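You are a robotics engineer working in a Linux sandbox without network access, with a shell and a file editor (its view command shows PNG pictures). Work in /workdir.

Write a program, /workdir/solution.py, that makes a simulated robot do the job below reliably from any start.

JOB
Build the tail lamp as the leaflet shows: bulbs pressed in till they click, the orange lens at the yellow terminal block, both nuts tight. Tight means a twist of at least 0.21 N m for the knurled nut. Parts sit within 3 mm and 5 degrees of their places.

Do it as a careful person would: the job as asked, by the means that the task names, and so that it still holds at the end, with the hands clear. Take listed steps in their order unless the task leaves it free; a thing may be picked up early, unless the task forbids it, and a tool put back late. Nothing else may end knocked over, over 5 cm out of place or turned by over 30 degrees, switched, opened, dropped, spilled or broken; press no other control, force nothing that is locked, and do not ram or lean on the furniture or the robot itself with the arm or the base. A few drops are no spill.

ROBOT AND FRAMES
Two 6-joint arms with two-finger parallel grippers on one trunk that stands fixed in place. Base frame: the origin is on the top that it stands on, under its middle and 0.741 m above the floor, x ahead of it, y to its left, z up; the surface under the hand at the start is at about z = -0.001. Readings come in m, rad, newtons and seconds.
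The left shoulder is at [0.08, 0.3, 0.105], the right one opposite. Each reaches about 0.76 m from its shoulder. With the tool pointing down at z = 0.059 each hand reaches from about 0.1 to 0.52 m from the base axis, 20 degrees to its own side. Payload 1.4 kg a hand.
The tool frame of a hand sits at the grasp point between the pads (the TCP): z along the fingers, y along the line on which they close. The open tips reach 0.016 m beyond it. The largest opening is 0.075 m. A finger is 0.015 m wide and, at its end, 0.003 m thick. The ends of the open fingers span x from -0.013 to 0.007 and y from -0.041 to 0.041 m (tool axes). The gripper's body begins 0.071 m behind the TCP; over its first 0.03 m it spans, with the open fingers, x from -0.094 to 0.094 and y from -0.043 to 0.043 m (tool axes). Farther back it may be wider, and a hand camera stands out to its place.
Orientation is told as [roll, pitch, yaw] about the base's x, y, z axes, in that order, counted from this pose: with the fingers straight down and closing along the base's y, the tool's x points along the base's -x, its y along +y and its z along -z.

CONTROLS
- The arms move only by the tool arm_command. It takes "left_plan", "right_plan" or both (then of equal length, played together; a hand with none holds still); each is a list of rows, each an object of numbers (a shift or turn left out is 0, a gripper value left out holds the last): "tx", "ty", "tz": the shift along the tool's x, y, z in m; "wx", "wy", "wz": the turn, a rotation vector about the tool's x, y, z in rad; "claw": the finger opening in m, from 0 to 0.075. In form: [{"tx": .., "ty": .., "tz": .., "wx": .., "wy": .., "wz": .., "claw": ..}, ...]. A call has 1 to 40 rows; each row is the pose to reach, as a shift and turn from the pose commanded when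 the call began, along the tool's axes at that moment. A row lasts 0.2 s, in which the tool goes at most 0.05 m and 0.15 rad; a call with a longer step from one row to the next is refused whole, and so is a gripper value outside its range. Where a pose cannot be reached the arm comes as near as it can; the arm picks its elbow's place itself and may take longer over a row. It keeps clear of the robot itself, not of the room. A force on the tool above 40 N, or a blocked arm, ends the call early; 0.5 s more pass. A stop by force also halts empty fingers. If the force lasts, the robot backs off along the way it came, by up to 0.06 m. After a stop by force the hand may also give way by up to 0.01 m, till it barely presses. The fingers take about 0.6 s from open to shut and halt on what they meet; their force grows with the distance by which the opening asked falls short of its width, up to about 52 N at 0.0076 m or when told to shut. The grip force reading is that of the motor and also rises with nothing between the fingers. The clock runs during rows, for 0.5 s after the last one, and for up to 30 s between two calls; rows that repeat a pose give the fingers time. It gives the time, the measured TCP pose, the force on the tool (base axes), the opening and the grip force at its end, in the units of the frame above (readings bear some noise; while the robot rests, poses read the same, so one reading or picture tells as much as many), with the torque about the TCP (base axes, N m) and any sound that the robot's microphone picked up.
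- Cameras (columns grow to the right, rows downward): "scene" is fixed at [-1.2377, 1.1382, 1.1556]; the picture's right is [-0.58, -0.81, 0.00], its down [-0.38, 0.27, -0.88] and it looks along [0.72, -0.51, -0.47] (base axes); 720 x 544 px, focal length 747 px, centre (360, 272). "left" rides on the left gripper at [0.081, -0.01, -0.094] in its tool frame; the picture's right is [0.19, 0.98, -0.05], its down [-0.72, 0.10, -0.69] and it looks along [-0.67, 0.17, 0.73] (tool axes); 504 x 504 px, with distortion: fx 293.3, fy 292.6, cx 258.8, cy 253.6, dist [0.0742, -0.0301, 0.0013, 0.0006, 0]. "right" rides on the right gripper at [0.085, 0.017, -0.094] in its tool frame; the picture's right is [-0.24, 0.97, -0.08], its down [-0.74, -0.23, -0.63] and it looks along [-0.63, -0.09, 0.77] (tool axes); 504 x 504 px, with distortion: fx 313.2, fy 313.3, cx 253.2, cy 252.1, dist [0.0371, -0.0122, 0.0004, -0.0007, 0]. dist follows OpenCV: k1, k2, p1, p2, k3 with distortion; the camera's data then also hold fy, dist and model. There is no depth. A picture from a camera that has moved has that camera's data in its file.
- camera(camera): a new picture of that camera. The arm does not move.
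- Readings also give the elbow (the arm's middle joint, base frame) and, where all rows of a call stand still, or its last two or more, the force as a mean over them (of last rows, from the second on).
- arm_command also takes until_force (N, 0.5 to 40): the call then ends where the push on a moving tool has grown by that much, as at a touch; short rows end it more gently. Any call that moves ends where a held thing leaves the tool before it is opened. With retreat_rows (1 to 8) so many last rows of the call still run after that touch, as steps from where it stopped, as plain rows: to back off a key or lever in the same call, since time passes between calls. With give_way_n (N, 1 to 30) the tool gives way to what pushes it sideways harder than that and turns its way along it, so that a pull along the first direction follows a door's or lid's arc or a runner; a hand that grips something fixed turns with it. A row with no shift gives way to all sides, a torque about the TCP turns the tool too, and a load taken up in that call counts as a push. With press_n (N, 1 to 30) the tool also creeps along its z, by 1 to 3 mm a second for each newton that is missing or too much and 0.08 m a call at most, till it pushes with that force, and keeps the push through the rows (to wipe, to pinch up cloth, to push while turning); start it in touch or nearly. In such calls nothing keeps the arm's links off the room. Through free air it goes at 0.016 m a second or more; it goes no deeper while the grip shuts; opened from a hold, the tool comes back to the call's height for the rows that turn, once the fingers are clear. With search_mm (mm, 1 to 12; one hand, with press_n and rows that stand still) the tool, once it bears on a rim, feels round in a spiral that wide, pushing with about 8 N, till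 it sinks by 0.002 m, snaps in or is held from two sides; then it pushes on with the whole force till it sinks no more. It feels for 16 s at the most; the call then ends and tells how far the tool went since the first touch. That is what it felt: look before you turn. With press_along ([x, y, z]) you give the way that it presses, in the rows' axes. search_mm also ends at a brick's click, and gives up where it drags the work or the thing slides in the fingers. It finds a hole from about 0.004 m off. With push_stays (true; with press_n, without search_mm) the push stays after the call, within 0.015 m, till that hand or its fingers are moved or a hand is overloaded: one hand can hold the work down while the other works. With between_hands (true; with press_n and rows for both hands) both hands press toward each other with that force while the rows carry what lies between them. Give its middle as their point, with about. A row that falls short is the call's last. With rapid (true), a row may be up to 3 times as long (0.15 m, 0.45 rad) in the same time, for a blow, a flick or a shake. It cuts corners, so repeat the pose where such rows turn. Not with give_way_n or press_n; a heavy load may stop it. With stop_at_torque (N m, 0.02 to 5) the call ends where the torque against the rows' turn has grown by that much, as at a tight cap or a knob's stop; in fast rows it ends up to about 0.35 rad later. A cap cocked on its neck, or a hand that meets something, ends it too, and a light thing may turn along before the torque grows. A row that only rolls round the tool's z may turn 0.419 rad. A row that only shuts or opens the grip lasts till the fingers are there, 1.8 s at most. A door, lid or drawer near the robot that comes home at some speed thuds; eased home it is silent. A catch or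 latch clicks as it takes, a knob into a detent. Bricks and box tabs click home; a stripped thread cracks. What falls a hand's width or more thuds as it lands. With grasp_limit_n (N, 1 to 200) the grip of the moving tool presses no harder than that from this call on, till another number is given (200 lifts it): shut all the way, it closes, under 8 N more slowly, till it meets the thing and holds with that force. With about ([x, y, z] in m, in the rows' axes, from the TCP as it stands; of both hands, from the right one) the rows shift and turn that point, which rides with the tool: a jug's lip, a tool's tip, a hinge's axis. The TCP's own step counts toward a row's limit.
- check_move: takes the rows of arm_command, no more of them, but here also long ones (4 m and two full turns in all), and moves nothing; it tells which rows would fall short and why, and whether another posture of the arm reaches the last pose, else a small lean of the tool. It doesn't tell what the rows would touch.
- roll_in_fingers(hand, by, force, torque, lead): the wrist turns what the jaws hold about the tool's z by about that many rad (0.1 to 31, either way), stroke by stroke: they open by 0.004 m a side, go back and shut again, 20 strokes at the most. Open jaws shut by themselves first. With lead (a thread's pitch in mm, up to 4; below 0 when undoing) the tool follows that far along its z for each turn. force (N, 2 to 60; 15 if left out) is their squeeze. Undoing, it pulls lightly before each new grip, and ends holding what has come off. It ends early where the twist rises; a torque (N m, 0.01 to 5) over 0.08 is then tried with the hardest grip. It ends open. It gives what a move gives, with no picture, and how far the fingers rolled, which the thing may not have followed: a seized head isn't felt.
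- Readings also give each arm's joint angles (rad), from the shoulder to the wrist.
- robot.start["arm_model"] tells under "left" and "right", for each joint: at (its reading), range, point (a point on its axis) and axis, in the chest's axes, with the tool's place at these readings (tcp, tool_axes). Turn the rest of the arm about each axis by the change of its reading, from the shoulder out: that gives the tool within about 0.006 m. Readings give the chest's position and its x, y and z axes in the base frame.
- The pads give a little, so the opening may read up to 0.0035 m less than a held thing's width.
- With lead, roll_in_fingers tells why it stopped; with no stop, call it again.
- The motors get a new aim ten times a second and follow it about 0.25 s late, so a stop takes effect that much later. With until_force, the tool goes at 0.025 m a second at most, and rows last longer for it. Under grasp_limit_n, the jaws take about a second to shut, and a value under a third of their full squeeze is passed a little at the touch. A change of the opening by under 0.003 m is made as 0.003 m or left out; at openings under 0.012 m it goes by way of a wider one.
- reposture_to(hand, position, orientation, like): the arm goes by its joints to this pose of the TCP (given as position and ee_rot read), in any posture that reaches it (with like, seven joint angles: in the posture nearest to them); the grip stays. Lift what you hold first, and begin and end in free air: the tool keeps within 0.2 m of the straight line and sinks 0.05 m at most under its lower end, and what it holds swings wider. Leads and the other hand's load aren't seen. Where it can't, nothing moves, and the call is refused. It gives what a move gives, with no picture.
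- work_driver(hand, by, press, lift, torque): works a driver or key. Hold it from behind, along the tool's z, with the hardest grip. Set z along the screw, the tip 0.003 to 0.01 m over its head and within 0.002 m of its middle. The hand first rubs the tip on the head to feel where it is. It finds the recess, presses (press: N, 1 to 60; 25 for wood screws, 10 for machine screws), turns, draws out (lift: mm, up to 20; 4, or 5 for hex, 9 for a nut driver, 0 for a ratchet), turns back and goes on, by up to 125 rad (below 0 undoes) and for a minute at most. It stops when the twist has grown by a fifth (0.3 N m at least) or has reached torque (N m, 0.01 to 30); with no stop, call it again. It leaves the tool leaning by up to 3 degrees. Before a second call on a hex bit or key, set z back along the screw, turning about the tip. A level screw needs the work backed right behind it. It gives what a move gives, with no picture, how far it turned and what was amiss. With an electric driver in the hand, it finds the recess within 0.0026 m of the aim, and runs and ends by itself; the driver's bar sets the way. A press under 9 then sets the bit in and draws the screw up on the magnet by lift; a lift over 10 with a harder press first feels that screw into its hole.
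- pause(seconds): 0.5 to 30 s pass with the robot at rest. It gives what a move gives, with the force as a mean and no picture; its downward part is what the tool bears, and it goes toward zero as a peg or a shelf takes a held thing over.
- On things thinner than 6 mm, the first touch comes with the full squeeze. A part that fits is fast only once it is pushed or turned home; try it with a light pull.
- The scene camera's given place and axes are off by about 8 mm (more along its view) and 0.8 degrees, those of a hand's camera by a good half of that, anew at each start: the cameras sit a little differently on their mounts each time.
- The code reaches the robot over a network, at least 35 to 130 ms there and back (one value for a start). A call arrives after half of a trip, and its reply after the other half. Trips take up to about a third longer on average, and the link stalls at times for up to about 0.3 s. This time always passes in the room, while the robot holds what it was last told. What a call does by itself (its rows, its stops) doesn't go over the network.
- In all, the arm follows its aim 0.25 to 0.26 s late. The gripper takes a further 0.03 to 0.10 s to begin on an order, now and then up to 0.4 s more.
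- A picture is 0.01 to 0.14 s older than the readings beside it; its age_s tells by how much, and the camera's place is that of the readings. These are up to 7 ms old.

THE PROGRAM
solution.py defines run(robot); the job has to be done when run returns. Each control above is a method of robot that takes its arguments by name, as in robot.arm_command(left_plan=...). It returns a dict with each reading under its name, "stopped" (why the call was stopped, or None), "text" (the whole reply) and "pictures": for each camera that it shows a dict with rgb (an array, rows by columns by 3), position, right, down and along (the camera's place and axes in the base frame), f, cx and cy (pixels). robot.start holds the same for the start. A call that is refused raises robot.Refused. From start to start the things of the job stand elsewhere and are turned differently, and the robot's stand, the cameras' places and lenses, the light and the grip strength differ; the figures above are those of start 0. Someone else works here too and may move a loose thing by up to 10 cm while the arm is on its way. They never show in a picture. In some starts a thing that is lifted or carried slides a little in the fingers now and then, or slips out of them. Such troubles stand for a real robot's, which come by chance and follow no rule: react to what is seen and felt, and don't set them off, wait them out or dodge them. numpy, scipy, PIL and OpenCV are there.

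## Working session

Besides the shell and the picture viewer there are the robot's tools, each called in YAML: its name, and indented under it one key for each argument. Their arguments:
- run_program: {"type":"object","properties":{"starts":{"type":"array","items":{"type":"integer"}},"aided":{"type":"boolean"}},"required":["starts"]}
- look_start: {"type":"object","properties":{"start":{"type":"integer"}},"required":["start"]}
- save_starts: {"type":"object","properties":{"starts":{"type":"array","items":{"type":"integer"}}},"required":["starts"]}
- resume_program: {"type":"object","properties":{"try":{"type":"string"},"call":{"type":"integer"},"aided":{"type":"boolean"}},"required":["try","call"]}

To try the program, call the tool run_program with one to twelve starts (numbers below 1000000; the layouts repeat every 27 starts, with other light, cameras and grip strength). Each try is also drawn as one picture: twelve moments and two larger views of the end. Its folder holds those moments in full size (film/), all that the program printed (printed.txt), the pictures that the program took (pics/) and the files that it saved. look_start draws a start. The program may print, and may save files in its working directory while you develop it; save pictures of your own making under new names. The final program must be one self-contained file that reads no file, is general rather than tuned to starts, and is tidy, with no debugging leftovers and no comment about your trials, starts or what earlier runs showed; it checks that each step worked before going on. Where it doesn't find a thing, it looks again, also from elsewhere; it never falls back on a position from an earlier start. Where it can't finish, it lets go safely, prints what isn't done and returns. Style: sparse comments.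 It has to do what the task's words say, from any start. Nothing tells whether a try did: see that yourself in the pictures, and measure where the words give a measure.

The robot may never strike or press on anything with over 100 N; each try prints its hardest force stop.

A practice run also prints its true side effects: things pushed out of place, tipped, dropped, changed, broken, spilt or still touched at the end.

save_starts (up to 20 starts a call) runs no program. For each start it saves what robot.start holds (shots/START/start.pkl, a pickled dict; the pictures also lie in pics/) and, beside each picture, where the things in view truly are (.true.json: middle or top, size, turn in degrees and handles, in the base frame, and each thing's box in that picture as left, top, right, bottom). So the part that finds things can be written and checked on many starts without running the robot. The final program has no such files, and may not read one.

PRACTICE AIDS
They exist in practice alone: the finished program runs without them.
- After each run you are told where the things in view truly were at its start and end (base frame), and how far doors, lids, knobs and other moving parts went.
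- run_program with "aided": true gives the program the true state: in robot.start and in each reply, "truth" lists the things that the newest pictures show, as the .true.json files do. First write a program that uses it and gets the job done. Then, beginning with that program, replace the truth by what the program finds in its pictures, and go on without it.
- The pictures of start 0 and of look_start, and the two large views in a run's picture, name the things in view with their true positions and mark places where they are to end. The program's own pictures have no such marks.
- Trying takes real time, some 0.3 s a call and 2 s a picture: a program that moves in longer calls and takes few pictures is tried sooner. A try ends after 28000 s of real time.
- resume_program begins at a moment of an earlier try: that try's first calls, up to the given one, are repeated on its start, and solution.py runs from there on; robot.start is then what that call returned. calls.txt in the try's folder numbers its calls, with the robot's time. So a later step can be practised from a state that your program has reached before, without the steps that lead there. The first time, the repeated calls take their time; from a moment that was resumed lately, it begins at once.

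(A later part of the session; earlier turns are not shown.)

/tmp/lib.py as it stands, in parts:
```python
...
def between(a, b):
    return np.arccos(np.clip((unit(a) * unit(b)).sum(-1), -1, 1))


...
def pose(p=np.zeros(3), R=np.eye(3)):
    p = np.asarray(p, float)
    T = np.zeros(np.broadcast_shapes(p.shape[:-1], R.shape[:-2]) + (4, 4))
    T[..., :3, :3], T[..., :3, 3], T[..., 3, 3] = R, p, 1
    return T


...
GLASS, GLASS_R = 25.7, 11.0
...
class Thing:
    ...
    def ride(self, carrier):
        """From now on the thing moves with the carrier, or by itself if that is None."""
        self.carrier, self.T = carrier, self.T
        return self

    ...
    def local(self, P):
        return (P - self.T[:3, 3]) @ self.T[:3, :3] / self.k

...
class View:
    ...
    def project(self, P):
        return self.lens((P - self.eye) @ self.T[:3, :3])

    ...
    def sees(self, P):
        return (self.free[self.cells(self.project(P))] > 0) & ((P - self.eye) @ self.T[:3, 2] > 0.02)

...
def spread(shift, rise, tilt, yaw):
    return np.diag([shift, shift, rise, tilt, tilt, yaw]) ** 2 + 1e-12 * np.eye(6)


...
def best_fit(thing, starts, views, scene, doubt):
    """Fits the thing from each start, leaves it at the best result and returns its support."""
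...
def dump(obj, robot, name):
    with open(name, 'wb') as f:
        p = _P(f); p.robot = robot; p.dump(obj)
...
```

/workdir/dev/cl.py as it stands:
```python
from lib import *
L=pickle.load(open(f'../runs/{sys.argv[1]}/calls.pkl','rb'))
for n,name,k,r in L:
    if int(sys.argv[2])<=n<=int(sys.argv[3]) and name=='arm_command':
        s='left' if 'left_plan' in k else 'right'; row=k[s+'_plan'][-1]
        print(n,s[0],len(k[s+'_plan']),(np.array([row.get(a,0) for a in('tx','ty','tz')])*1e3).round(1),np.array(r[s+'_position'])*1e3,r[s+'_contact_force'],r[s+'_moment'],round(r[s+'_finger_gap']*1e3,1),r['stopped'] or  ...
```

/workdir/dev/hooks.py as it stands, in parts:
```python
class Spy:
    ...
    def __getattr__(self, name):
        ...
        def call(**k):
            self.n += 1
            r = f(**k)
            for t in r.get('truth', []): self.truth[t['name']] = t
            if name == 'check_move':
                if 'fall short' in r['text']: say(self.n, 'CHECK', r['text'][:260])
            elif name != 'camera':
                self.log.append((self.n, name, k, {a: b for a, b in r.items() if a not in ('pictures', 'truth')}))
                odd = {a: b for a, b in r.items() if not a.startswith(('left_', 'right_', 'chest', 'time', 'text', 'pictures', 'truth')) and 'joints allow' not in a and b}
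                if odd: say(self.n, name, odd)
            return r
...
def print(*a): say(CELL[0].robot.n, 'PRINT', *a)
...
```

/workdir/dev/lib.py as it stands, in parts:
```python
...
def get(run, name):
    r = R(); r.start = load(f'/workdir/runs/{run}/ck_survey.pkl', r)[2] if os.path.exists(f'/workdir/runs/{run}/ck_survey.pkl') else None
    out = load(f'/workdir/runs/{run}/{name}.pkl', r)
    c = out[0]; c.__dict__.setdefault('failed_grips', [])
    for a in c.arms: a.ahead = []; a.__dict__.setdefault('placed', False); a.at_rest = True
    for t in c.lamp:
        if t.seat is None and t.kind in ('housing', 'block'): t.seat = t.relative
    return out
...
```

```bash
cd /workdir && grep -v settle runs/045_start205/log.txt | grep -v CHECKPOINT | sed 's/  */ /g' | cut -c1-230 | sed -n '14,70p'
```

```text
142 observe reflector [ 0.46 -0.02 82.39] ax [ 0.11 -0.01] yaw 179.94 sup [ 0.83 214. 0.87 126. 0.76 26. 0.8 41. ] trim [ 0.26 0.31 -0.51 0.29 0.51 -1.85] grip [-35.65 0.32 28.46] [ 0.1 20.02 -0.34] H [213.32 197.44]
147 observe reflector [-0.21 -0.25 39.3 ] ax [-0.05 0.13] yaw 179.97 sup [ 0.87 201. 0.84 95. 0.67 34. 0.76 54. ] trim [ 0.1 0.58 -0.52 0.91 0.89 -0.18] grip [-35.66 0.32 28.3 ] [ 0.02 19.97 -0.34] H [213.44 197.44]
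 track verify reflector 0.83 credit 0.76 [-0.02 -0.02 0.07 0.77 -8.64 0.13]
154 VERIFY reflector 0.83 [-0.61 0.24 25.14] ax [-0.03 -0.5 ] yaw 179.91
154 STEP bulb -56.0 cpu 29
156 GRASP left bulb [176.8 375.88 30.53] [-0. -0.01 1. ] cost 1.5 tilt 0.0 gap 37
 track grasp bulb 0.86 credit 0.86 [-0.11 -1.03 0.73 -4.75 -2.15 0.06]
182 observe bulb [-54.62 -0.11 49.14] ax [ 0.83 -0.21] yaw 101.79 sup [ 0.82 34. 0.79 25. 0.86 46. 0.79 65. ] trim [ 0.14 0.31 -0.37 1.25 0.49 -0.97] grip [-0.53 -0.25 35.59] [ -0.15 -1.55 -14.38] H [213.3 197.49]
192 arm_command {'heard': 'snap'}
 track verify bulb 0.71 credit 0.71 [ -0.03 -0.15 0.05 -15.98 -29.94 -0.92]
198 VERIFY bulb 0.71 [-55.24 0.78 14.07] ax [-1.1 -1.6] yaw 101.88
198 STEP bulb 0.0 cpu 32
201 GRASP left bulb [282.14 406.68 16.36] [ 0.37 -0.9 0.21] cost 6.9 tilt 41.0 gap 31
 track grasp bulb 0.73 credit 0.73 [ 0.22 -1.09 0.53 9.07 4.54 6.95]
223 GRASP left bulb [304.34 445.6 30.92] [-0.01 0.01 1. ] cost 1.1 tilt 0.0 gap 37
 track grasp bulb 0.84 credit 0.84 [ 0.01 -1.79 1.12 6.35 5.72 -47.76]
247 observe bulb [-1.53 0.32 49.12] ax [0.46 0.76] yaw 62.13 sup [ 0.76 34. 0.71 24. 0.81 76. 0.6 105. ] trim [ 0.25 0.71 -0.26 1.18 1.04 -0.21] grip [-0.38 -0.25 35.44] [-0.38 -1.85 -3.54] H [213.46 197.67]
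255 arm_command {'heard': 'snap'}
 track verify bulb 0.80 credit 0.80 [ 0.03 -0.04 -0.14 0.2 0.37 -0. ]
261 VERIFY bulb 0.80 [ 0.24 0.05 13.84] ax [0.01 0.02] yaw 62.45
261 STEP bulb 56.0 cpu 35
263 GRASP left bulb [257.08 333.67 16.23] [ 0.94 -0.27 0.19] cost 8.1 tilt -47.0 gap 34
 track grasp bulb 0.84 credit 0.84 [-0.01 -0.92 0.09 -0.22 -0.05 2.26]
283 GRASP left bulb [303.99 444.8 30.7 ] [0. 0. 1.] cost 1.1 tilt 0.0 gap 37
 track grasp bulb 0.82 credit 0.82 [ -1. -0.39 2.05 6.65 -14.73 -53.69]
306 observe bulb [55.65 0.17 48.68] ax [-0.74 -2.12] yaw 59.38 sup [ 0.62 33. 0.72 22. 0.75 52. 0.61 105. ] trim [ 0.18 0.28 -0.51 0.69 0.98 0.47] grip [-2.35 0.33 34.91] [-1.59 -4.22 -6.36] H [213.44 197.52]
314 observe bulb [55.76 0.34 37.25] ax [1.19 1.72] yaw 58.60 sup [ 0.72 35. 0.73 26. 0.72 50. 0.61 105. ] trim [ 0.1 -0.53 -0.67 -2.16 1.84 -2.5 ] grip [-2.16 0.29 35.85] [-1.65 -2.33 -6.01] H [213.42 197.53]
331 PRINT Setback: the bulb has not clicked.
334 STEP bulb 56.0 cpu 39
346 SEARCH bulb [array([219.54, 144.74, 41.81])] [0.57 0.57 0.56] cpu 43
346 GRASP left bulb [219.54 144.74 41.81] [-0.02 -0.02 1. ] cost 1.9 tilt 0.0 gap 37
 track grasp bulb 0.72 credit 0.72 [ -0.16 0.06 0.76 -29.19 18.35 34.3 ]
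367 PRINT Setback: the bulb has not clicked.
370 STEP bulb 56.0 cpu 43
378 SEARCH bulb [array([219.57, 144.53, 41.62])] [0.59 0.58 0.57] cpu 48
378 GRASP left bulb [219.57 144.53 41.62] [-0.54 0.61 0.58] cost 6.3 tilt 20.0 gap 30
 track grasp bulb 0.71 credit 0.71 [ -2.76 4.03 1.75 39.6 -24.82 10.41]
392 PRINT Setback: the bulb is stuck where it lies.
395 STEP bulb 56.0 cpu 48
403 SEARCH bulb [array([201.45, 147.71, 42.07])] [0.59 0.48 0.46] cpu 51
403 GRASP left bulb [201.45 147.71 42.07] [0.02 0.02 1. ] cost 1.8 tilt 0.0 gap 37
 track grasp bulb 0.82 credit 0.82 [ 0.22 0.48 0.39 -0.01 1.02 -0.04]
416 PRINT Setback: the bulb is stuck where it lies.
419 STEP bulb 56.0 cpu 51
427 SEARCH bulb [array([204.2 , 147.19, 40.79])] [0.6 0.59 0.44] cpu 54
427 GRASP left bulb [204.2 147.19 40.79] [-0.02 -0.01 1. ] cost 2.0 tilt 0.0 gap 37
 track grasp bulb 0.71 credit 0.71 [-0.18 0.06 0.54 7.55 69.06 30.9 ]
441 PRINT Setback: the bulb is stuck where it lies.
444 STEP bulb 56.0 cpu 55
452 SEARCH bulb [array([206.41, 145.49, 41.07])] [0.56 0.56 0.51] cpu 58
452 GRASP left bulb [206.41 145.49 41.07] [-0.27 0.8 0.54] cost 6.5 tilt 20.0 gap 35
 track grasp bulb 0.62 credit 0.62 [ 0.11 1.75 -0.18 0.15 0.11 -0.2 ]
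467 PRINT Setback: the bulb is stuck where it lies.
470 STEP bulb 56.0 cpu 58
478 SEARCH bulb [array([193.7 , 206.45, 45. ])] [0.59 0.59 0.49] cpu 61
478 GRASP left bulb [193.7 206.45 45. ] [-0.01 0.03 1. ] cost 2.0 tilt 0.0 gap 32
 track grasp bulb 0.84 credit 0.84 [ -1.11 -1.43 -2.3 12.89 -23.09 -12.53]
```

```bash
cd /workdir/dev && python3 cl.py 045_start205 306 392 | cut -c1-170 | grep -v pause
```

```text
307 l 6 [ 0.4  3.6 18.9] [237.4 132.9  67.2] [2.3, -0.8, 1.3] [0.07, -0.02, 0.02] 19.6  
308 l 6 [ 0.1 -1.5 15. ] [236.6 132.   62.3] [2.3, -1.5, 12.4] [0.16, 0.07, -0.07] 19.6  
310 l 1 [-4.1  3.4 -2.4] [237.2 132.5  62.4] [-1.1, 0.3, 7.0] [0.06, 0.0, 0.01] 19.6  
311 l 6 [  0.8  -3.3 -29.4] [237.7 132.5  75.1] [-0.4, -0.3, -2.4] [0.01, -0.04, 0.01] 19.6  
315 l 4 [ 3.   0.9 10.9] [236.8 132.1  69. ] [3.6, -1.5, 0.9] [-0.03, 0.05, -0.06] 19.6  
316 l 6 [ 1.9 -0.6 19. ] [236.5 131.4  54.1] [0.8, 0.9, 1.2] [0.0, -0.01, 0.01] 19.6  
318 l 2 [-3.1  3.1  7.3] [237.4 132.   53.2] [-1.0, 0.8, 7.7] [-0.01, 0.01, 0.04] 19.6  
320 l 1 [-1.2  1.3  3.4] [237.9 132.7  52.7] [-1.5, 0.8, 9.7] [0.0, 0.0, 0.06] 19.6  
322 l 2 [-1.8  1.8  6.7] [238.2 133.1  52. ] [-1.2, 0.0, 14.1] [0.04, 0.12, 0.04] 19.6  
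324 l 2 [-1.7  1.2  6.9] [238.  132.7  51. ] [1.0, -1.6, 20.1] [0.25, 0.0, -0.01] 19.6  
326 l 2 [-1.9  0.5  7.3] [238.  132.8  50.6] [-1.8, -0.7, 23.6] [0.28, 0.02, 0.02] 19.6  
328 l 2 [-1.4  1.   6.6] [236.5 134.1  49.1] [-0.7, -1.0, 28.3] [0.33, 0.13, -0.02] 19.6  
329 l 9 [  9.8  -5.5 -37.8] [236.5 131.9  52.3] [-0.2, -1.4, 3.1] [0.25, -0.09, -0.05] 19.6  
330 l 2 [0. 0. 0.] [236.9 132.1  52.2] [0.2, -0.4, 1.5] [-0.01, 0.07, -0.01] 30.6  
331 l 6 [ -3.2  -2.7 -37.5] [236.3 133.4  82.6] [0.9, -0.1, -1.2] [0.0, -0.02, -0.02] 30.6  
332 l 1 [1.9 1.1 4. ] [236.7 133.8  82.2] [-0.6, 0.5, -0.9] [-0.02, 0.0, 0.04] 30.6  
333 l 2 [0. 0. 0.] [236.6 133.7  82.2] [-1.3, 0.6, -1.7] [-0.04, -0.05, 0.01] 38.5  
334 l 6 [ -1.6   1.5 -33.8] [237.6 135.  111.1] [-0.3, -0.5, -1.2] [-0.04, -0.03, 0.02] 38.5  
337 r 24 [ -41.8 -181.8 -312.9] [ 322.8 -246.   126. ] [2.3, 0.3, 2.4] [0.02, 0.06, 0.0] 75.0  
339 l 6 [ -6.8  54.8 -37.7] [272.6 180.  151. ] [-3.7, -1.2, -2.2] [0.03, -0.03, 0.04] 38.5  
344 l 8 [  7.8 -90.2  43.8] [217.1  97.  143.3] [2.3, -1.6, 1.3] [0.04, 0.1, -0.06] 38.5  
348 l 5 [10.4 34.2 52.3] [237.3 130.   94.5] [3.6, -4.3, 2.2] [0.05, 0.01, 0.0] 38.5  
351 l 4 [ 2.4 -1.4 23.7] [236.  129.7  73.5] [0.7, -0.3, 1.0] [0.04, -0.02, -0.04] 38.5  
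352 l 6 [ 1.2  1.2 18.7] [237.8 130.6  55. ] [-0.8, -1.3, 1.0] [0.07, -0.04, 0.0] 38.5  
353 l 1 [-2.8 -2.2 -0.7] [237.3 129.3  53.6] [1.0, -0.3, 0.6] [-0.01, 0.09, -0.03] 38.5  
354 l 2 [0. 0. 0.] [237.2 129.3  53.6] [0.0, 1.5, 0.8] [-0.02, -0.07, -0.05] 19.8  
356 l 2 [ 1.4  1.3 12. ] [237.6 129.5  52.9] [0.2, 0.2, 7.7] [0.09, -0.02, 0.06] 19.8  
358 l 2 [-0.7  0.1  6.8] [237.6 129.5  52.5] [0.8, -0.6, 13.7] [0.14, 0.0, 0.0] 19.8  
360 l 2 [-0.4  0.   6.5] [237.6 129.5  52.1] [0.0, -1.1, 17.9] [0.17, -0.01, 0.01] 19.8  
362 l 2 [-0.3  0.2  6.4] [237.6 129.5  51.6] [0.1, 0.3, 23.5] [0.28, 0.08, -0.02] 19.8  
364 l 2 [-0.1 -0.4  6.5] [236.5 130.5  49.7] [-1.3, -0.3, 26.5] [0.32, -0.05, 0.09] 19.6  
365 l 7 [  2.3   0.5 -36.2] [237.9 130.2  53.3] [-0.6, -0.7, 2.9] [0.13, -0.14, 0.07] 19.6  
366 l 2 [0. 0. 0.] [237.9 130.1  53.2] [-0.4, -0.5, 0.9] [0.02, -0.03, 0.02] 30.6  
367 l 6 [ -4.6   3.4 -37.8] [238.7 132.5  82.6] [-0.7, 0.5, -2.4] [0.0, -0.06, 0.02] 30.6  
368 l 1 [ 2.1 -0.6  4.6] [238.6 132.4  82.3] [-2.1, 2.7, -0.9] [-0.04, 0.03, 0.02] 30.6  
369 l 2 [0. 0. 0.] [238.7 132.4  82.3] [-0.6, 0.8, -0.3] [0.0, -0.01, 0.03] 38.5  
370 l 6 [ -2.9   1.5 -33.8] [238.7 132.9 112.6] [1.0, -1.9, -2.3] [-0.05, -0.07, 0.03] 38.5  
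372 l 8 [-12.3  33.4 -36.8] [269.8 150.6 155.1] [-2.9, 0.7, -2.5] [0.03, -0.05, 0.04] 38.5  
376 l 11 [-34.9 -44.6   7.5] [238.3 104.3 163.4] [-0.5, 2.3, -1.2] [-0.03, 0.05, -0.07] 38.5  
380 l 11 [25.8 22.6 61.3] [232.5 136.7 103.1] [-0.7, -3.0, 1.3] [0.04, -0.01, 0.1] 30.6  
383 l 4 [14.6 -2.1 11.7] [229.1 138.9  85.4] [2.8, 0.1, 2.6] [0.04, 0.02, -0.11] 30.6  
384 l 6 [13.3 -2.  16.6] [229.4 138.2  65.4] [0.3, 0.4, 1.7] [0.0, 0.05, -0.01] 30.6  
385 l 1 [-1.8 -1.2 -0.9] [229.4 138.   65.6] [0.5, 0.7, 0.9] [0.02, 0.01, 0.02] 30.6  
386 l 1 [ 0.2 -0.4  0.3] [228.4 137.4  63.8] [0.1, -0.3, -0.4] [0.02, 0.01, 0.06] 30.6  
387 l 2 [0. 0. 0.] [228.5 137.4  63.9] [-0.1, 0.3, 0.6] [-0.03, 0.04, 0.07] 19.8  
388 l 6 [-15.2   4.3 -19. ] [216.4 142.7  65.3] [0.9, -3.6, -11.9] [-0.13, -0.22, -0.02] 19.8  
389 l 7 [16.6 -2.6 19.1] [214.6 143.1  63.5] [-6.9, 0.2, 8.1] [0.21, -0.17, 0.06] 19.8  
390 l 5 [ 8.9 -7.3 -9. ] [213.5 141.6  63.9] [0.0, -2.5, -1.2] [0.23, -0.15, 0.04] 19.8  
391 l 2 [0. 0. 0.] [213.4 141.4  63.8] [-0.6, -0.8, -0.2] [0.01, 0.13, -0.01] 30.8  
392 l 6 [-20.1   0.3 -27.5] [213.5 142.7  93.2] [0.0, 0.0, -3.5] [-0.04, -0.03, 0.01] 30.8  
```

```bash
cd /workdir && ls runs/045_start205/o03* runs/045_start205/o04* | xargs -n1 basename | tr '\n' ' '; cat crop2.py; python3 crop2.py 2 1000 '045_start205/o0314*' '045_start205/o0346*' '045_start205/o0378*' '045_start205/o0403*'
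```

```text
o0306_obs_bulb.jpg o0314_obs_bulb.jpg o0346_hunt_bulb.jpg o0350_grasp_bulb.jpg o0378_hunt_bulb.jpg o0382_grasp_bulb.jpg o0403_hunt_bulb.jpg o0407_grasp_bulb.jpg o0427_hunt_bulb.jpg o0431_grasp_bulb.jpg o0452_hunt_bulb.jpg o0458_grasp_bulb.jpg o0478_hunt_bulb.jpg o0482_grasp_bulb.jpg import sys,glob,cv2,numpy as np
cols,w=int(sys.argv[1]),int(sys.argv[2]); ims=[]
for a in sys.argv[3:]:
    for f in sorted(glob.glob('/workdir/runs/'+a)):
        im=cv2.imread(f); im=cv2.resize(im,(w,round(w*im.shape[0]/im.shape[1])),interpolation=cv2.INTER_AREA)
        cv2.putText(im,f.split('start')[-1][:28],(3,14),0,.5,(0,255,255),1); ims.append(im)
h=max(i.shape[0] for i in ims); ims=[np.vstack([i,np.zeros((h-i.shape[0],w,3),np.uint8)]) for i in ims]
while len(ims)%cols: ims.append(0*ims[0])
cv2.imwrite('/workdir/v/a.jpg',np.vstack([np.hstack(ims[i:i+cols]) for i in range(0,len(ims),cols)]))
```

View /workdir/v/a.jpg

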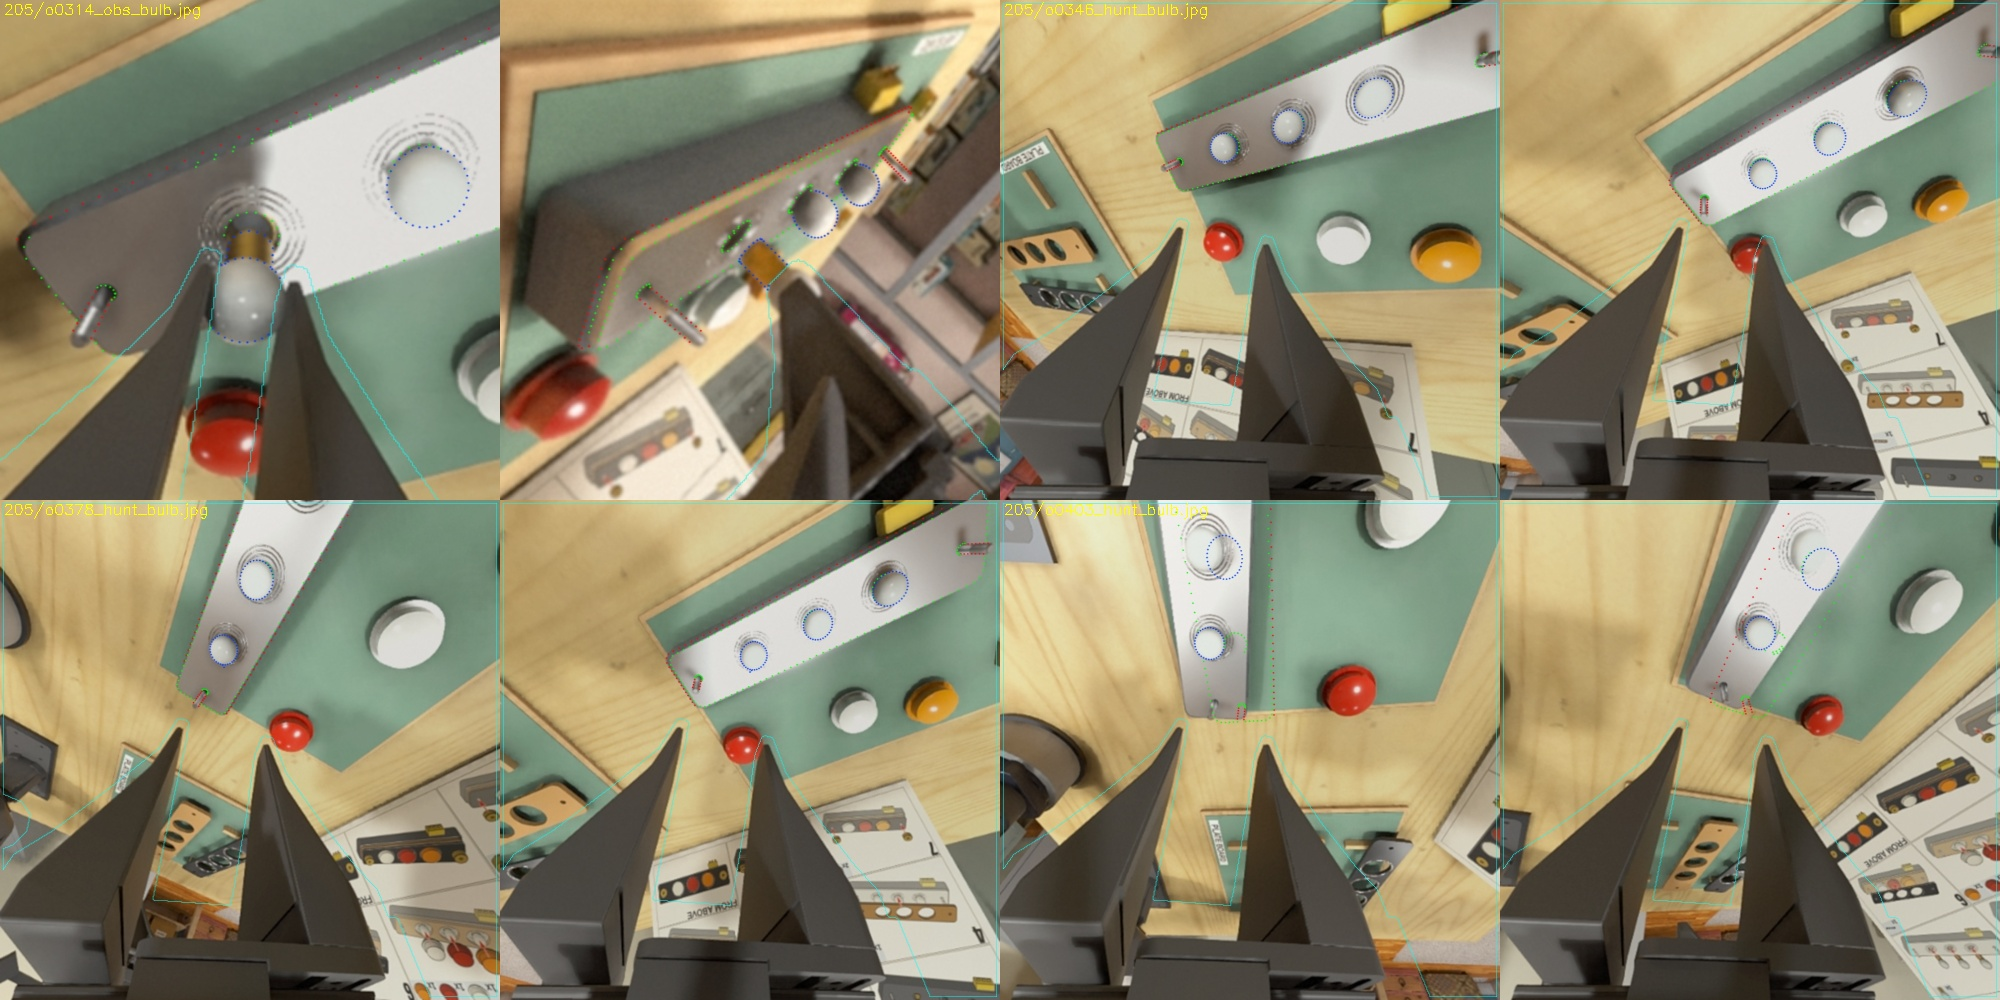

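```bash
cd /workdir/dev && (python3 cl.py 045_start205 184 194;  python3 cl.py 045_start205 249 257) | cut -c1-120 | grep -v pause; sed -n '316,331p' ../runs/045_start205/calls.txt | cut -c1-150; grep -c "heard" ../runs/045_start*/log.txt; ls ../runs/045_start205 | grep -v "^[do]0\|^ck"; cat > t71.py <<'E'
from lib import *
for nm in ('d0346_hunt','d0378_hunt'):
    cell,views,name,places,r=get('045_start205',nm)
    for b in [t for t in cell.things if t.kind=='bulb']:
        g=Thing('glass',pose(b.pivot),b.k); s=best_fit(g,[g.T],views,[],spread(.003,.004,0,0))
        print(nm,round(s,2),cell.housing.local(g.pivot)-GLASS*Z)
E
python3 t71.py
```

```text
184 l 6 [ 1.  -1.3 14.7] [227.4 245.4  53.2] [-0.5, 0.1, 3.0] [0.02, -0.03, -0.02] 19.4  
186 l 2 [-3.5  2.6  5.1] [227.8 246.4  52.6] [-0.2, -0.3, 6.3] [0.04, 0.03, 0.0] 19.4  
188 l 1 [-1.1  1.1  2.5] [227.8 246.3  52.4] [1.7, -0.7, 9.8] [-0.06, 0.09, -0.04] 19.4  
190 l 2 [-1.9  0.2  5. ] [227.9 246.7  51.8] [-0.2, -0.2, 14.2] [0.0, 0.12, 0.02] 19.4  
192 l 2 [-1.8  0.9  5.3] [227.8 246.9  50.7] [-1.3, -1.2, 17.1] [0.04, -0.06, 0.02] 19.4  
193 l 5 [  5.3  -2.5 -19.2] [227.3 246.3  52. ] [-1.5, -1.2, 1.5] [0.1, -0.13, 0.01] 19.4  
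194 l 2 [0. 0. 0.] [227.9 246.5  51.5] [-0.6, 0.6, 0.1] [0.0, 0.04, 0.0] 31.2  
249 l 6 [ 1.3 -1.  16.2] [232.8 185.6  52.9] [1.4, 0.3, 3.5] [-0.02, 0.0, -0.05] 19.6  
251 l 2 [-2.8  1.6  6.1] [233.3 186.   52.4] [0.8, 0.3, 6.9] [0.04, 0.07, 0.01] 19.6  
253 l 1 [-1.   0.7  2.6] [233.4 186.6  51.9] [-0.2, -0.1, 9.9] [0.02, 0.05, 0.04] 19.6  
255 l 2 [-1.7  1.1  5.8] [233.7 186.3  51. ] [-1.5, 0.1, 14.5] [0.04, -0.19, -0.05] 19.6  
256 l 4 [  2.8  -1.5 -16.3] [233.3 185.8  52. ] [-0.1, -0.8, 2.6] [0.09, -0.05, -0.04] 19.6  
257 l 2 [0. 0. 0.] [233.4 185.9  52. ] [1.0, -0.2, 0.3] [0.02, 0.01, 0.0] 30.6  
316 411.4 s arm_command
317 411.5 s check_move
318 412.5 s arm_command
319 412.6 s check_move
320 413.4 s arm_command
321 413.4 s check_move
322 414.4 s arm_command
323 414.5 s check_move
324 415.5 s arm_command
325 415.6 s check_move
326 416.5 s arm_command
327 416.6 s check_move
328 417.6 s arm_command
329 420.0 s arm_command
330 421.2 s arm_command
331 423.0 s arm_command
../runs/045_start187/log.txt:3
../runs/045_start188/log.txt:3
../runs/045_start189/log.txt:3
../runs/045_start190/log.txt:3
../runs/045_start191/log.txt:3
../runs/045_start199/log.txt:3
../runs/045_start204/log.txt:3
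../runs/045_start205/log.txt:2
calls.pkl
calls.txt
film
film.png
log.txt
pics
printed.txt
solution.py
d0346_hunt 0.62 [ 0.15 -0.   15.12]
d0346_hunt 0.63 [-55.81  -0.03  14.51]
d0346_hunt 0.68 [56.09 -0.08 14.65]
d0378_hunt 0.7 [ 0.17 -0.06 13.84]
d0378_hunt 0.63 [-54.76  -0.56  17.31]
d0378_hunt 0.6 [56.05  0.11 14.63]
```

```bash
cd /workdir && f(){ awk -v a=$2 -v b=$3 '{if ($1+0>0) n=$1} n>=a && n<=b' runs/$1/log.txt | grep -v "settle\|CHECKPOINT\|observe\|STEP" | sed 's/  */ /g' | cut -c1-150; }; f 045_start188 240 320; echo; f 045_start190 160 345; python3 crop2.py 4 500 '045_start188/o0252*' '045_start188/o0267*' '045_start188/o0282*' '045_start190/o0173*' '045_start190/o0196*'
```

```text
243 VERIFY bulb 0.80 [ 0.22 -0.15 13.99] ax [0.03 0.03] yaw 44.11
245 GRASP left bulb [409.61 265.23 12.92] [ 0.01 -0.98 0.2 ] cost 6.9 tilt 41.0 gap 37
 track grasp bulb 0.58 credit 0.32 [ 4.91 0.41 -0.21 -36.31 2.67 13.27]
252 PRINT Setback: the bulb is no longer where it was seen.
263 SEARCH bulb [array([414.76, 265.51, 12.89])] [0.77 0.76 0.75] cpu 33
263 GRASP left bulb [414.76 265.51 12.89] [ 0.07 -0.97 0.25] cost 7.0 tilt 41.0 gap 37
 track grasp bulb 0.61 credit 0.34 [-1.25 0.59 -0.27 5.75 19.86 20.68]
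267 PRINT Setback: the bulb is no longer where it was seen.
278 SEARCH bulb [array([414.69, 265.3 , 13.07])] [0.68 0.67 0.63] cpu 36
278 GRASP left bulb [414.69 265.3 13.07] [ 0.08 -0.98 0.19] cost 8.0 tilt 41.0 gap 37
 track grasp bulb 0.56 credit 0.41 [ -1.19 0.53 -0.73 -45.15 -21.37 -2.02]
282 PRINT Setback: the bulb is no longer where it was seen.
293 SEARCH bulb [array([414.67, 265.36, 12.93])] [0.72 0.71 0.54] cpu 38
293 GRASP left bulb [414.67 265.36 12.93] [ 0.07 -0.98 0.2 ] cost 7.6 tilt 41.0 gap 37
 track grasp bulb 0.65 credit 0.36 [-0.18 -1.95 1.22 8.54 1.73 10.42]
311 GRASP left bulb [258.81 390.41 28.91] [-0.01 0.02 1. ] cost 1.2 tilt -5.0 gap 37
 track grasp bulb 0.71 credit 0.71 [ -0.9 -1.43 0. 19.91 2.83 -79.82]

160 arm_command {'head pan, tilt': [-0.084, 0.827]}
161 arm_command {'head pan, tilt': [-0.084, 0.827]}
162 arm_command {'head pan, tilt': [-0.084, 0.827]}
163 arm_command {'head pan, tilt': [-0.084, 0.827]}
164 pause {'head pan, tilt': [-0.084, 0.827]}
 track verify reflector 0.78 credit 0.81 [ 0.03 -0.02 0.03 1.32 -13.48 -0.79]
166 VERIFY reflector 0.78 [ 0.19 0.12 25.02] ax [ 0.05 -0.79] yaw -179.93
168 arm_command {'head pan, tilt': [-0.084, 0.827]}
168 GRASP left bulb [308.25 330.19 31.11] [0.05 0.06 1. ] cost 1.2 tilt -5.0 gap 39
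170 arm_command {'head pan, tilt': [-0.084, 0.827]}
171 pause {'head pan, tilt': [-0.084, 0.827]}
172 pause {'head pan, tilt': [-0.084, 0.827]}
 track grasp bulb 0.60 credit 0.44 [ -0.2 0.27 0.85 -33.21 -44.21 31.83]
173 PRINT Setback: the bulb is no longer where it was seen.
174 arm_command {'head pan, tilt': [-0.084, 0.827]}
175 arm_command {'head pan, tilt': [-0.084, 0.827]}
176 arm_command {'head pan, tilt': [-0.084, 0.827]}
178 arm_command {'head pan, tilt': [-0.084, 0.827]}
179 pause {'head pan, tilt': [-0.084, 0.827]}
182 arm_command {'head pan, tilt': [-0.084, 0.827]}
183 pause {'head pan, tilt': [-0.084, 0.827]}
184 SEARCH bulb [] [0.55 0.53 0.47] cpu 33
186 arm_command {'head pan, tilt': [-0.084, 0.827]}
187 pause {'head pan, tilt': [-0.084, 0.827]}
190 arm_command {'head pan, tilt': [-0.084, 0.827]}
191 pause {'head pan, tilt': [-0.084, 0.827]}
192 SEARCH bulb [array([234.37, 329.43, 7.85])] [0.59 0.55 0.55] cpu 36
192 GRASP left bulb [249.63 329.02 30.35] [0.49 0.63 0.6 ] cost 6.9 tilt -20.0 gap 34
194 arm_command {'head pan, tilt': [-0.084, 0.827]}
195 pause {'head pan, tilt': [-0.084, 0.827]}
 track grasp bulb 0.54 credit 0.30 [-0.25 0.83 0.11 1.73 -0.5 -1.87]
196 PRINT Setback: the bulb is no longer where it was seen.
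197 arm_command {'head pan, tilt': [-0.084, 0.827]}
198 arm_command {'head pan, tilt': [-0.084, 0.827]}
199 arm_command {'head pan, tilt': [-0.084, 0.827]}
201 arm_command {'head pan, tilt': [-0.084, 0.827]}
202 pause {'head pan, tilt': [-0.084, 0.827]}
205 arm_command {'head pan, tilt': [-0.084, 0.827]}
206 pause {'head pan, tilt': [-0.084, 0.827]}
207 SEARCH bulb [array([249.23, 328.77, 32.11])] [0.77 0.74 0.5 ] cpu 40
207 GRASP left bulb [249.23 328.77 32.11] [ 0.01 -0. 1. ] cost 1.3 tilt -5.0 gap 39
209 arm_command {'head pan, tilt': [-0.084, 0.827]}
210 pause {'head pan, tilt': [-0.084, 0.827]}
 track grasp bulb 0.77 credit 0.77 [-0.63 -0.43 0.22 1.35 1.26 -0.06]
212 arm_command {'head pan, tilt': [-0.084, 0.827]}
213 arm_command {'head pan, tilt': [-0.084, 0.827]}
214 arm_command {'head pan, tilt': [-0.084, 0.827]}
215 arm_command {'head pan, tilt': [-0.084, 0.827]}
216 arm_command {'head pan, tilt': [-0.084, 0.827]}
217 arm_command {'head pan, tilt': [-0.084, 0.827]}
218 pause {'head pan, tilt': [-0.084, 0.827]}
222 arm_command {'head pan, tilt': [-0.084, 0.827]}
224 arm_command {'head pan, tilt': [-0.084, 0.827]}
225 pause {'head pan, tilt': [-0.084, 0.827]}
226 pause {'head pan, tilt': [-0.084, 0.827]}
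229 arm_command {'head pan, tilt': [-0.084, 0.827]}
230 arm_command {'head pan, tilt': [-0.084, 0.827]}
232 arm_command {'head pan, tilt': [-0.084, 0.827]}
234 arm_command {'head pan, tilt': [-0.084, 0.827]}
236 arm_command {'head pan, tilt': [-0.084, 0.827], 'heard': 'snap'}
237 arm_command {'head pan, tilt': [-0.084, 0.827]}
238 arm_command {'head pan, tilt': [-0.084, 0.827]}
239 arm_command {'head pan, tilt': [-0.084, 0.827]}
240 pause {'head pan, tilt': [-0.084, 0.827]}
 track verify bulb 0.83 credit 0.83 [ 0.25 0.05 -0.3 28.77 16.42 -1.54]
242 VERIFY bulb 0.83 [-56.81 -0.17 13.74] ax [1.67 0.9 ] yaw 55.83
244 arm_command {'head pan, tilt': [-0.084, 0.827]}
244 GRASP left bulb [413.91 298.66 15.05] [ 0.41 -0.88 0.22] cost 7.5 tilt -47.0 gap 39
246 arm_command {'head pan, tilt': [-0.084, 0.827]}
247 pause {'head pan, tilt': [-0.084, 0.827]}
248 pause {'head pan, tilt': [-0.084, 0.827]}
 track grasp bulb 0.70 credit 0.70 [ -3.62 -1.02 -0.53 -56.39 -26.81 -53.01]
250 arm_command {'head pan, tilt': [-0.084, 0.827]}
251 arm_command {'head pan, tilt': [-0.084, 0.827]}
252 arm_command {'head pan, tilt': [-0.084, 0.827]}
253 arm_command {'head pan, tilt': [-0.084, 0.827]}
254 arm_command {'head pan, tilt': [-0.084, 0.827]}
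256 arm_command {'head pan, tilt': [-0.084, 0.827]}
257 arm_command {'head pan, tilt': [-0.084, 0.827]}
258 arm_command {'head pan, tilt': [-0.084, 0.827]}
259 arm_command {'head pan, tilt': [-0.084, 0.827]}
260 arm_command {'head pan, tilt': [-0.084, 0.827]}
261 arm_command {'head pan, tilt': [-0.084, 0.827]}
261 GRASP left bulb [262.91 403.55 32.01] [0. 0.01 1. ] cost 1.0 tilt -5.0 gap 39
264 arm_command {'head pan, tilt': [-0.084, 0.827]}
265 pause {'head pan, tilt': [-0.084, 0.827]}
 track grasp bulb 0.71 credit 0.71 [-3.95 0.76 0.64 13.66 -8.61 -2.54]
267 arm_command {'head pan, tilt': [-0.084, 0.827]}
268 arm_command {'head pan, tilt': [-0.084, 0.827]}
269 arm_command {'head pan, tilt': [-0.084, 0.827]}
270 arm_command {'head pan, tilt': [-0.084, 0.827]}
271 arm_command {'head pan, tilt': [-0.084, 0.827]}
272 pause {'head pan, tilt': [-0.084, 0.827]}
278 arm_command {'head pan, tilt': [-0.084, 0.827]}
280 arm_command {'head pan, tilt': [-0.084, 0.827]}
281 pause {'head pan, tilt': [-0.084, 0.827]}
282 pause {'head pan, tilt': [-0.084, 0.827]}
285 arm_command {'head pan, tilt': [-0.084, 0.827]}
286 arm_command {'head pan, tilt': [-0.084, 0.827]}
288 arm_command {'head pan, tilt': [-0.084, 0.827]}
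290 arm_command {'head pan, tilt': [-0.084, 0.827]}
292 arm_command {'head pan, tilt': [-0.084, 0.827], 'heard': 'snap'}
293 arm_command {'head pan, tilt': [-0.084, 0.827]}
294 arm_command {'head pan, tilt': [-0.084, 0.827]}
295 arm_command {'head pan, tilt': [-0.084, 0.827]}
296 pause {'head pan, tilt': [-0.084, 0.827]}
 track verify bulb 0.75 credit 0.75 [-0.02 -0.09 -0.13 15.31 14.83 6.33]
298 VERIFY bulb 0.75 [-0.32 -0.48 13.87] ax [0.89 0.83] yaw 22.02
300 arm_command {'head pan, tilt': [-0.084, 0.827]}
302 arm_command {'head pan, tilt': [-0.084, 0.827]}
302 PRINT Setback: the bulb cannot be gripped as it lies.
304 arm_command {'head pan, tilt': [-0.084, 0.827]}
305 pause {'head pan, tilt': [-0.084, 0.827]}
306 pause {'head pan, tilt': [-0.084, 0.827]}
309 arm_command {'head pan, tilt': [-0.084, 0.827]}
310 pause {'head pan, tilt': [-0.084, 0.827]}
311 SEARCH bulb [] [0.48 0.46 0.34] cpu 49
313 arm_command {'head pan, tilt': [-0.084, 0.827]}
314 pause {'head pan, tilt': [-0.084, 0.827]}
317 arm_command {'head pan, tilt': [-0.084, 0.827]}
318 pause {'head pan, tilt': [-0.084, 0.827]}
319 SEARCH bulb [] [0.52 0.42 0.4 ] cpu 51
321 arm_command {'head pan, tilt': [-0.084, 0.827]}
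322 pause {'head pan, tilt': [-0.084, 0.827]}
325 arm_command {'head pan, tilt': [-0.084, 0.827]}
326 pause {'head pan, tilt': [-0.084, 0.827]}
327 SEARCH bulb [array([308.15, 330.38, 31.31])] [0.79 0.39 0.34] cpu 53
327 GRASP left bulb [308.15 330.38 31.31] [0.06 0.03 1. ] cost 1.2 tilt -5.0 gap 39
329 arm_command {'head pan, tilt': [-0.084, 0.827]}
330 pause {'head pan, tilt': [-0.084, 0.827]}
 track grasp bulb 0.52 credit 0.52 [ -0.22 -0.44 0.68 19.6 52.1 -29.21]
332 arm_command {'head pan, tilt': [-0.084, 0.827]}
333 arm_command {'head pan, tilt': [-0.084, 0.827]}
334 arm_command {'head pan, tilt': [-0.084, 0.827]}
335 arm_command {'head pan, tilt': [-0.084, 0.827]}
336 arm_command {'head pan, tilt': [-0.084, 0.827]}
337 arm_command {'head pan, tilt': [-0.084, 0.827]}
338 arm_command {'head pan, tilt': [-0.084, 0.827]}
339 pause {'head pan, tilt': [-0.084, 0.827]}
344 arm_command {'head pan, tilt': [-0.084, 0.827]}
```

View /workdir/v/a.jpg

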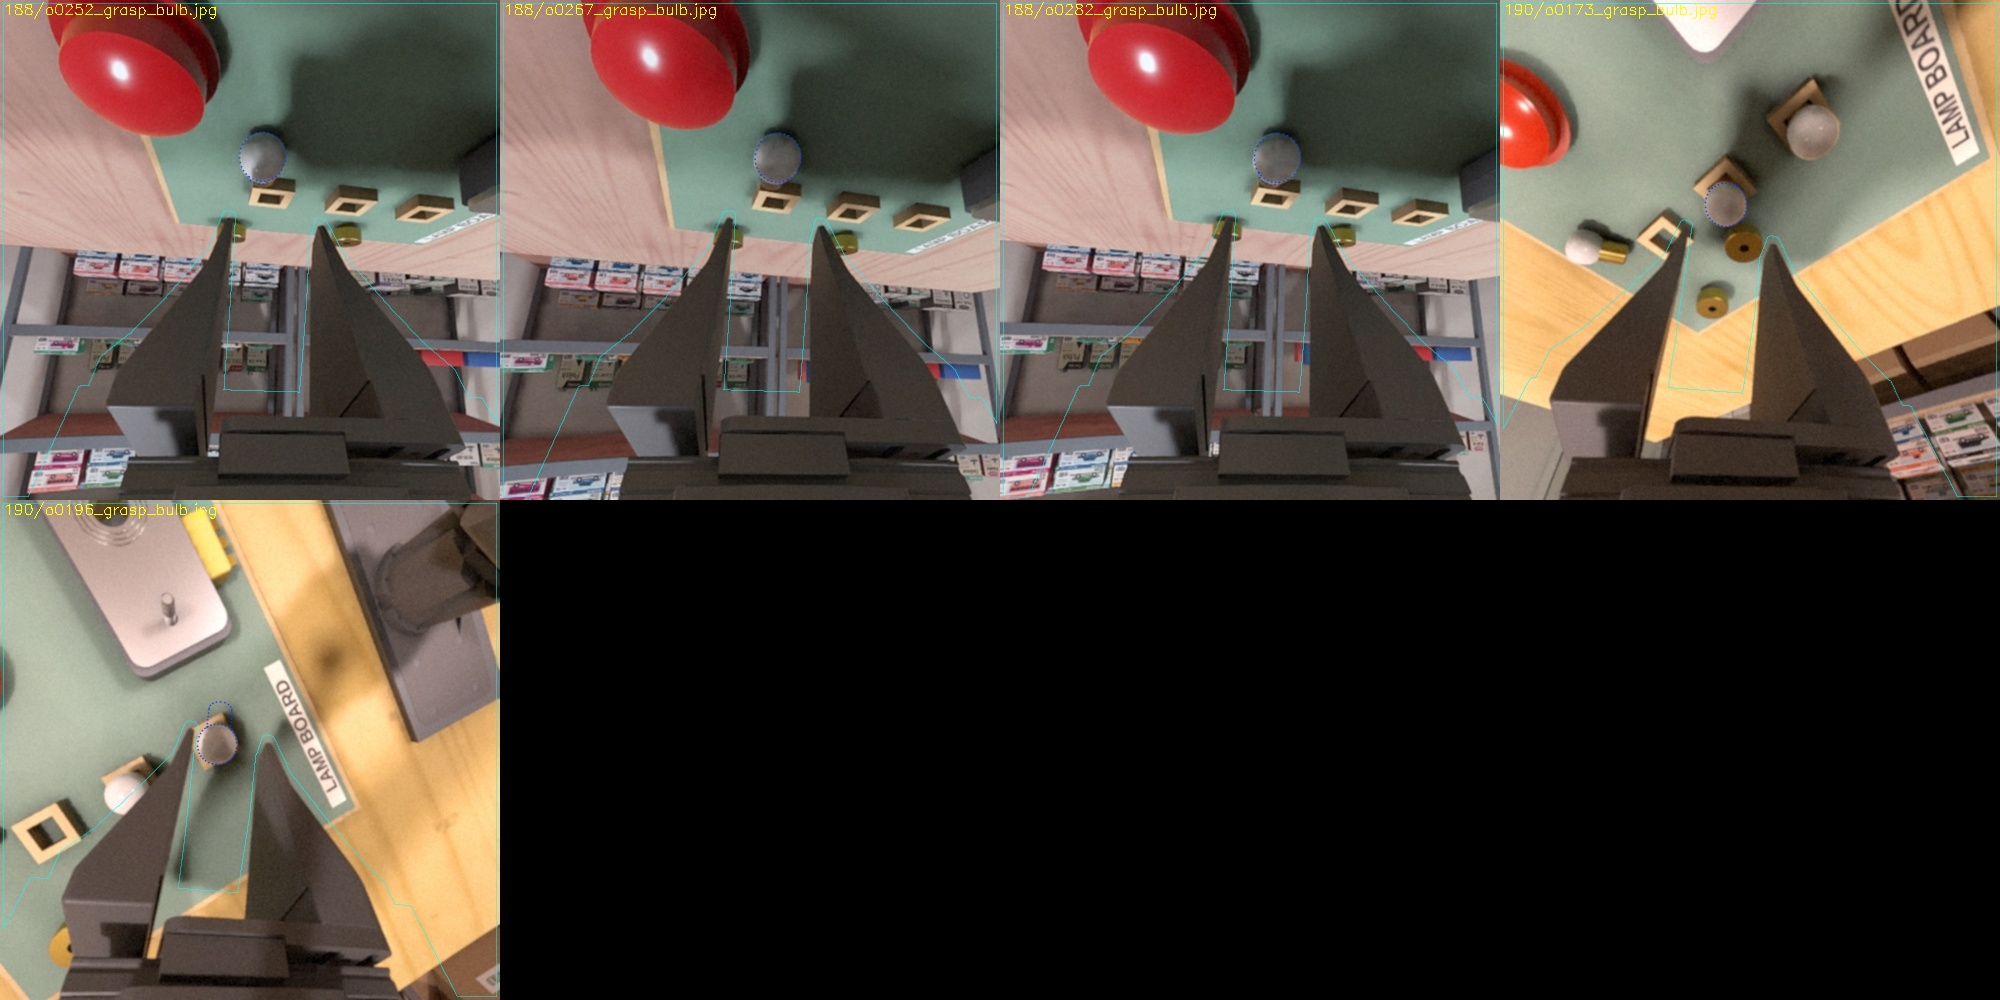

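```bash
cd /workdir && sed -i "s/'text', 'pictures', 'truth'))/'text', 'pictures', 'truth', 'head'))/" dev/hooks.py && grep -c "'head'" dev/hooks.py && cd dev && cat > t72.py <<'E'
from lib import *
import glob,pickle
out=[]
for f in sorted(glob.glob('/workdir/runs/04[15]_start*/o*_bulb.jpg')+glob.glob('/workdir/runs/039_start*/o*_bulb.jpg')):
    run,nm=f.split('/')[-2:]; nm='d'+nm[1:].rsplit('_',1)[0]
    if not os.path.exists(f'/workdir/runs/{run}/{nm}.pkl'): continue
    d=get(run,nm); cell,views=d[:2]
    t=d[2] if 'hunt' not in nm else (d[4] or [None])[0]
    if t is None: continue
    for v in views: v.maps={}; v.distances=None; v.arm=None; v.image=None
    t.ride(None)
    out.append((run,nm,views,t,cell.things))
pickle.dump(out,open('/tmp/bulbs.pkl','wb')); print(len(out))
ims=[]
for run,nm,views,t,sc in out:
    for v in views:
        d=norm(v.eye-t.pivot); a=np.degrees(between(v.eye-t.pivot,t.axis))
        if d<0.19 and v.sees(t.pivot): 
            u=v.project(t.pivot); s=v.focal[0]*t.k*30/d
            M=np.array([[125/s,0,125-u[0]*125/s],[0,125/s,125-u[1]*125/s]])
            ims.append((a,cv2.warpAffine(v.rgb[...,::-1],M,(250,250),flags=cv2.INTER_CUBIC)))
ims.sort(key=lambda p:-p[0]); print(len(ims),[round(a) for a,_ in ims[:24]])
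ims=[i for _,i in ims[:16]+ims[-8:]]
cv2.imwrite('/workdir/v/a.jpg',np.vstack([np.hstack(ims[i:i+8]) for i in range(0,24,8)]))
E
python3 t72.py
```

```text
1
362
341 [132, 126, 122, 121, 118, 115, 115, 109, 109, 109, 109, 103, 91, 89, 89, 88, 87, 87, 87, 86, 86, 85, 85, 85]
```

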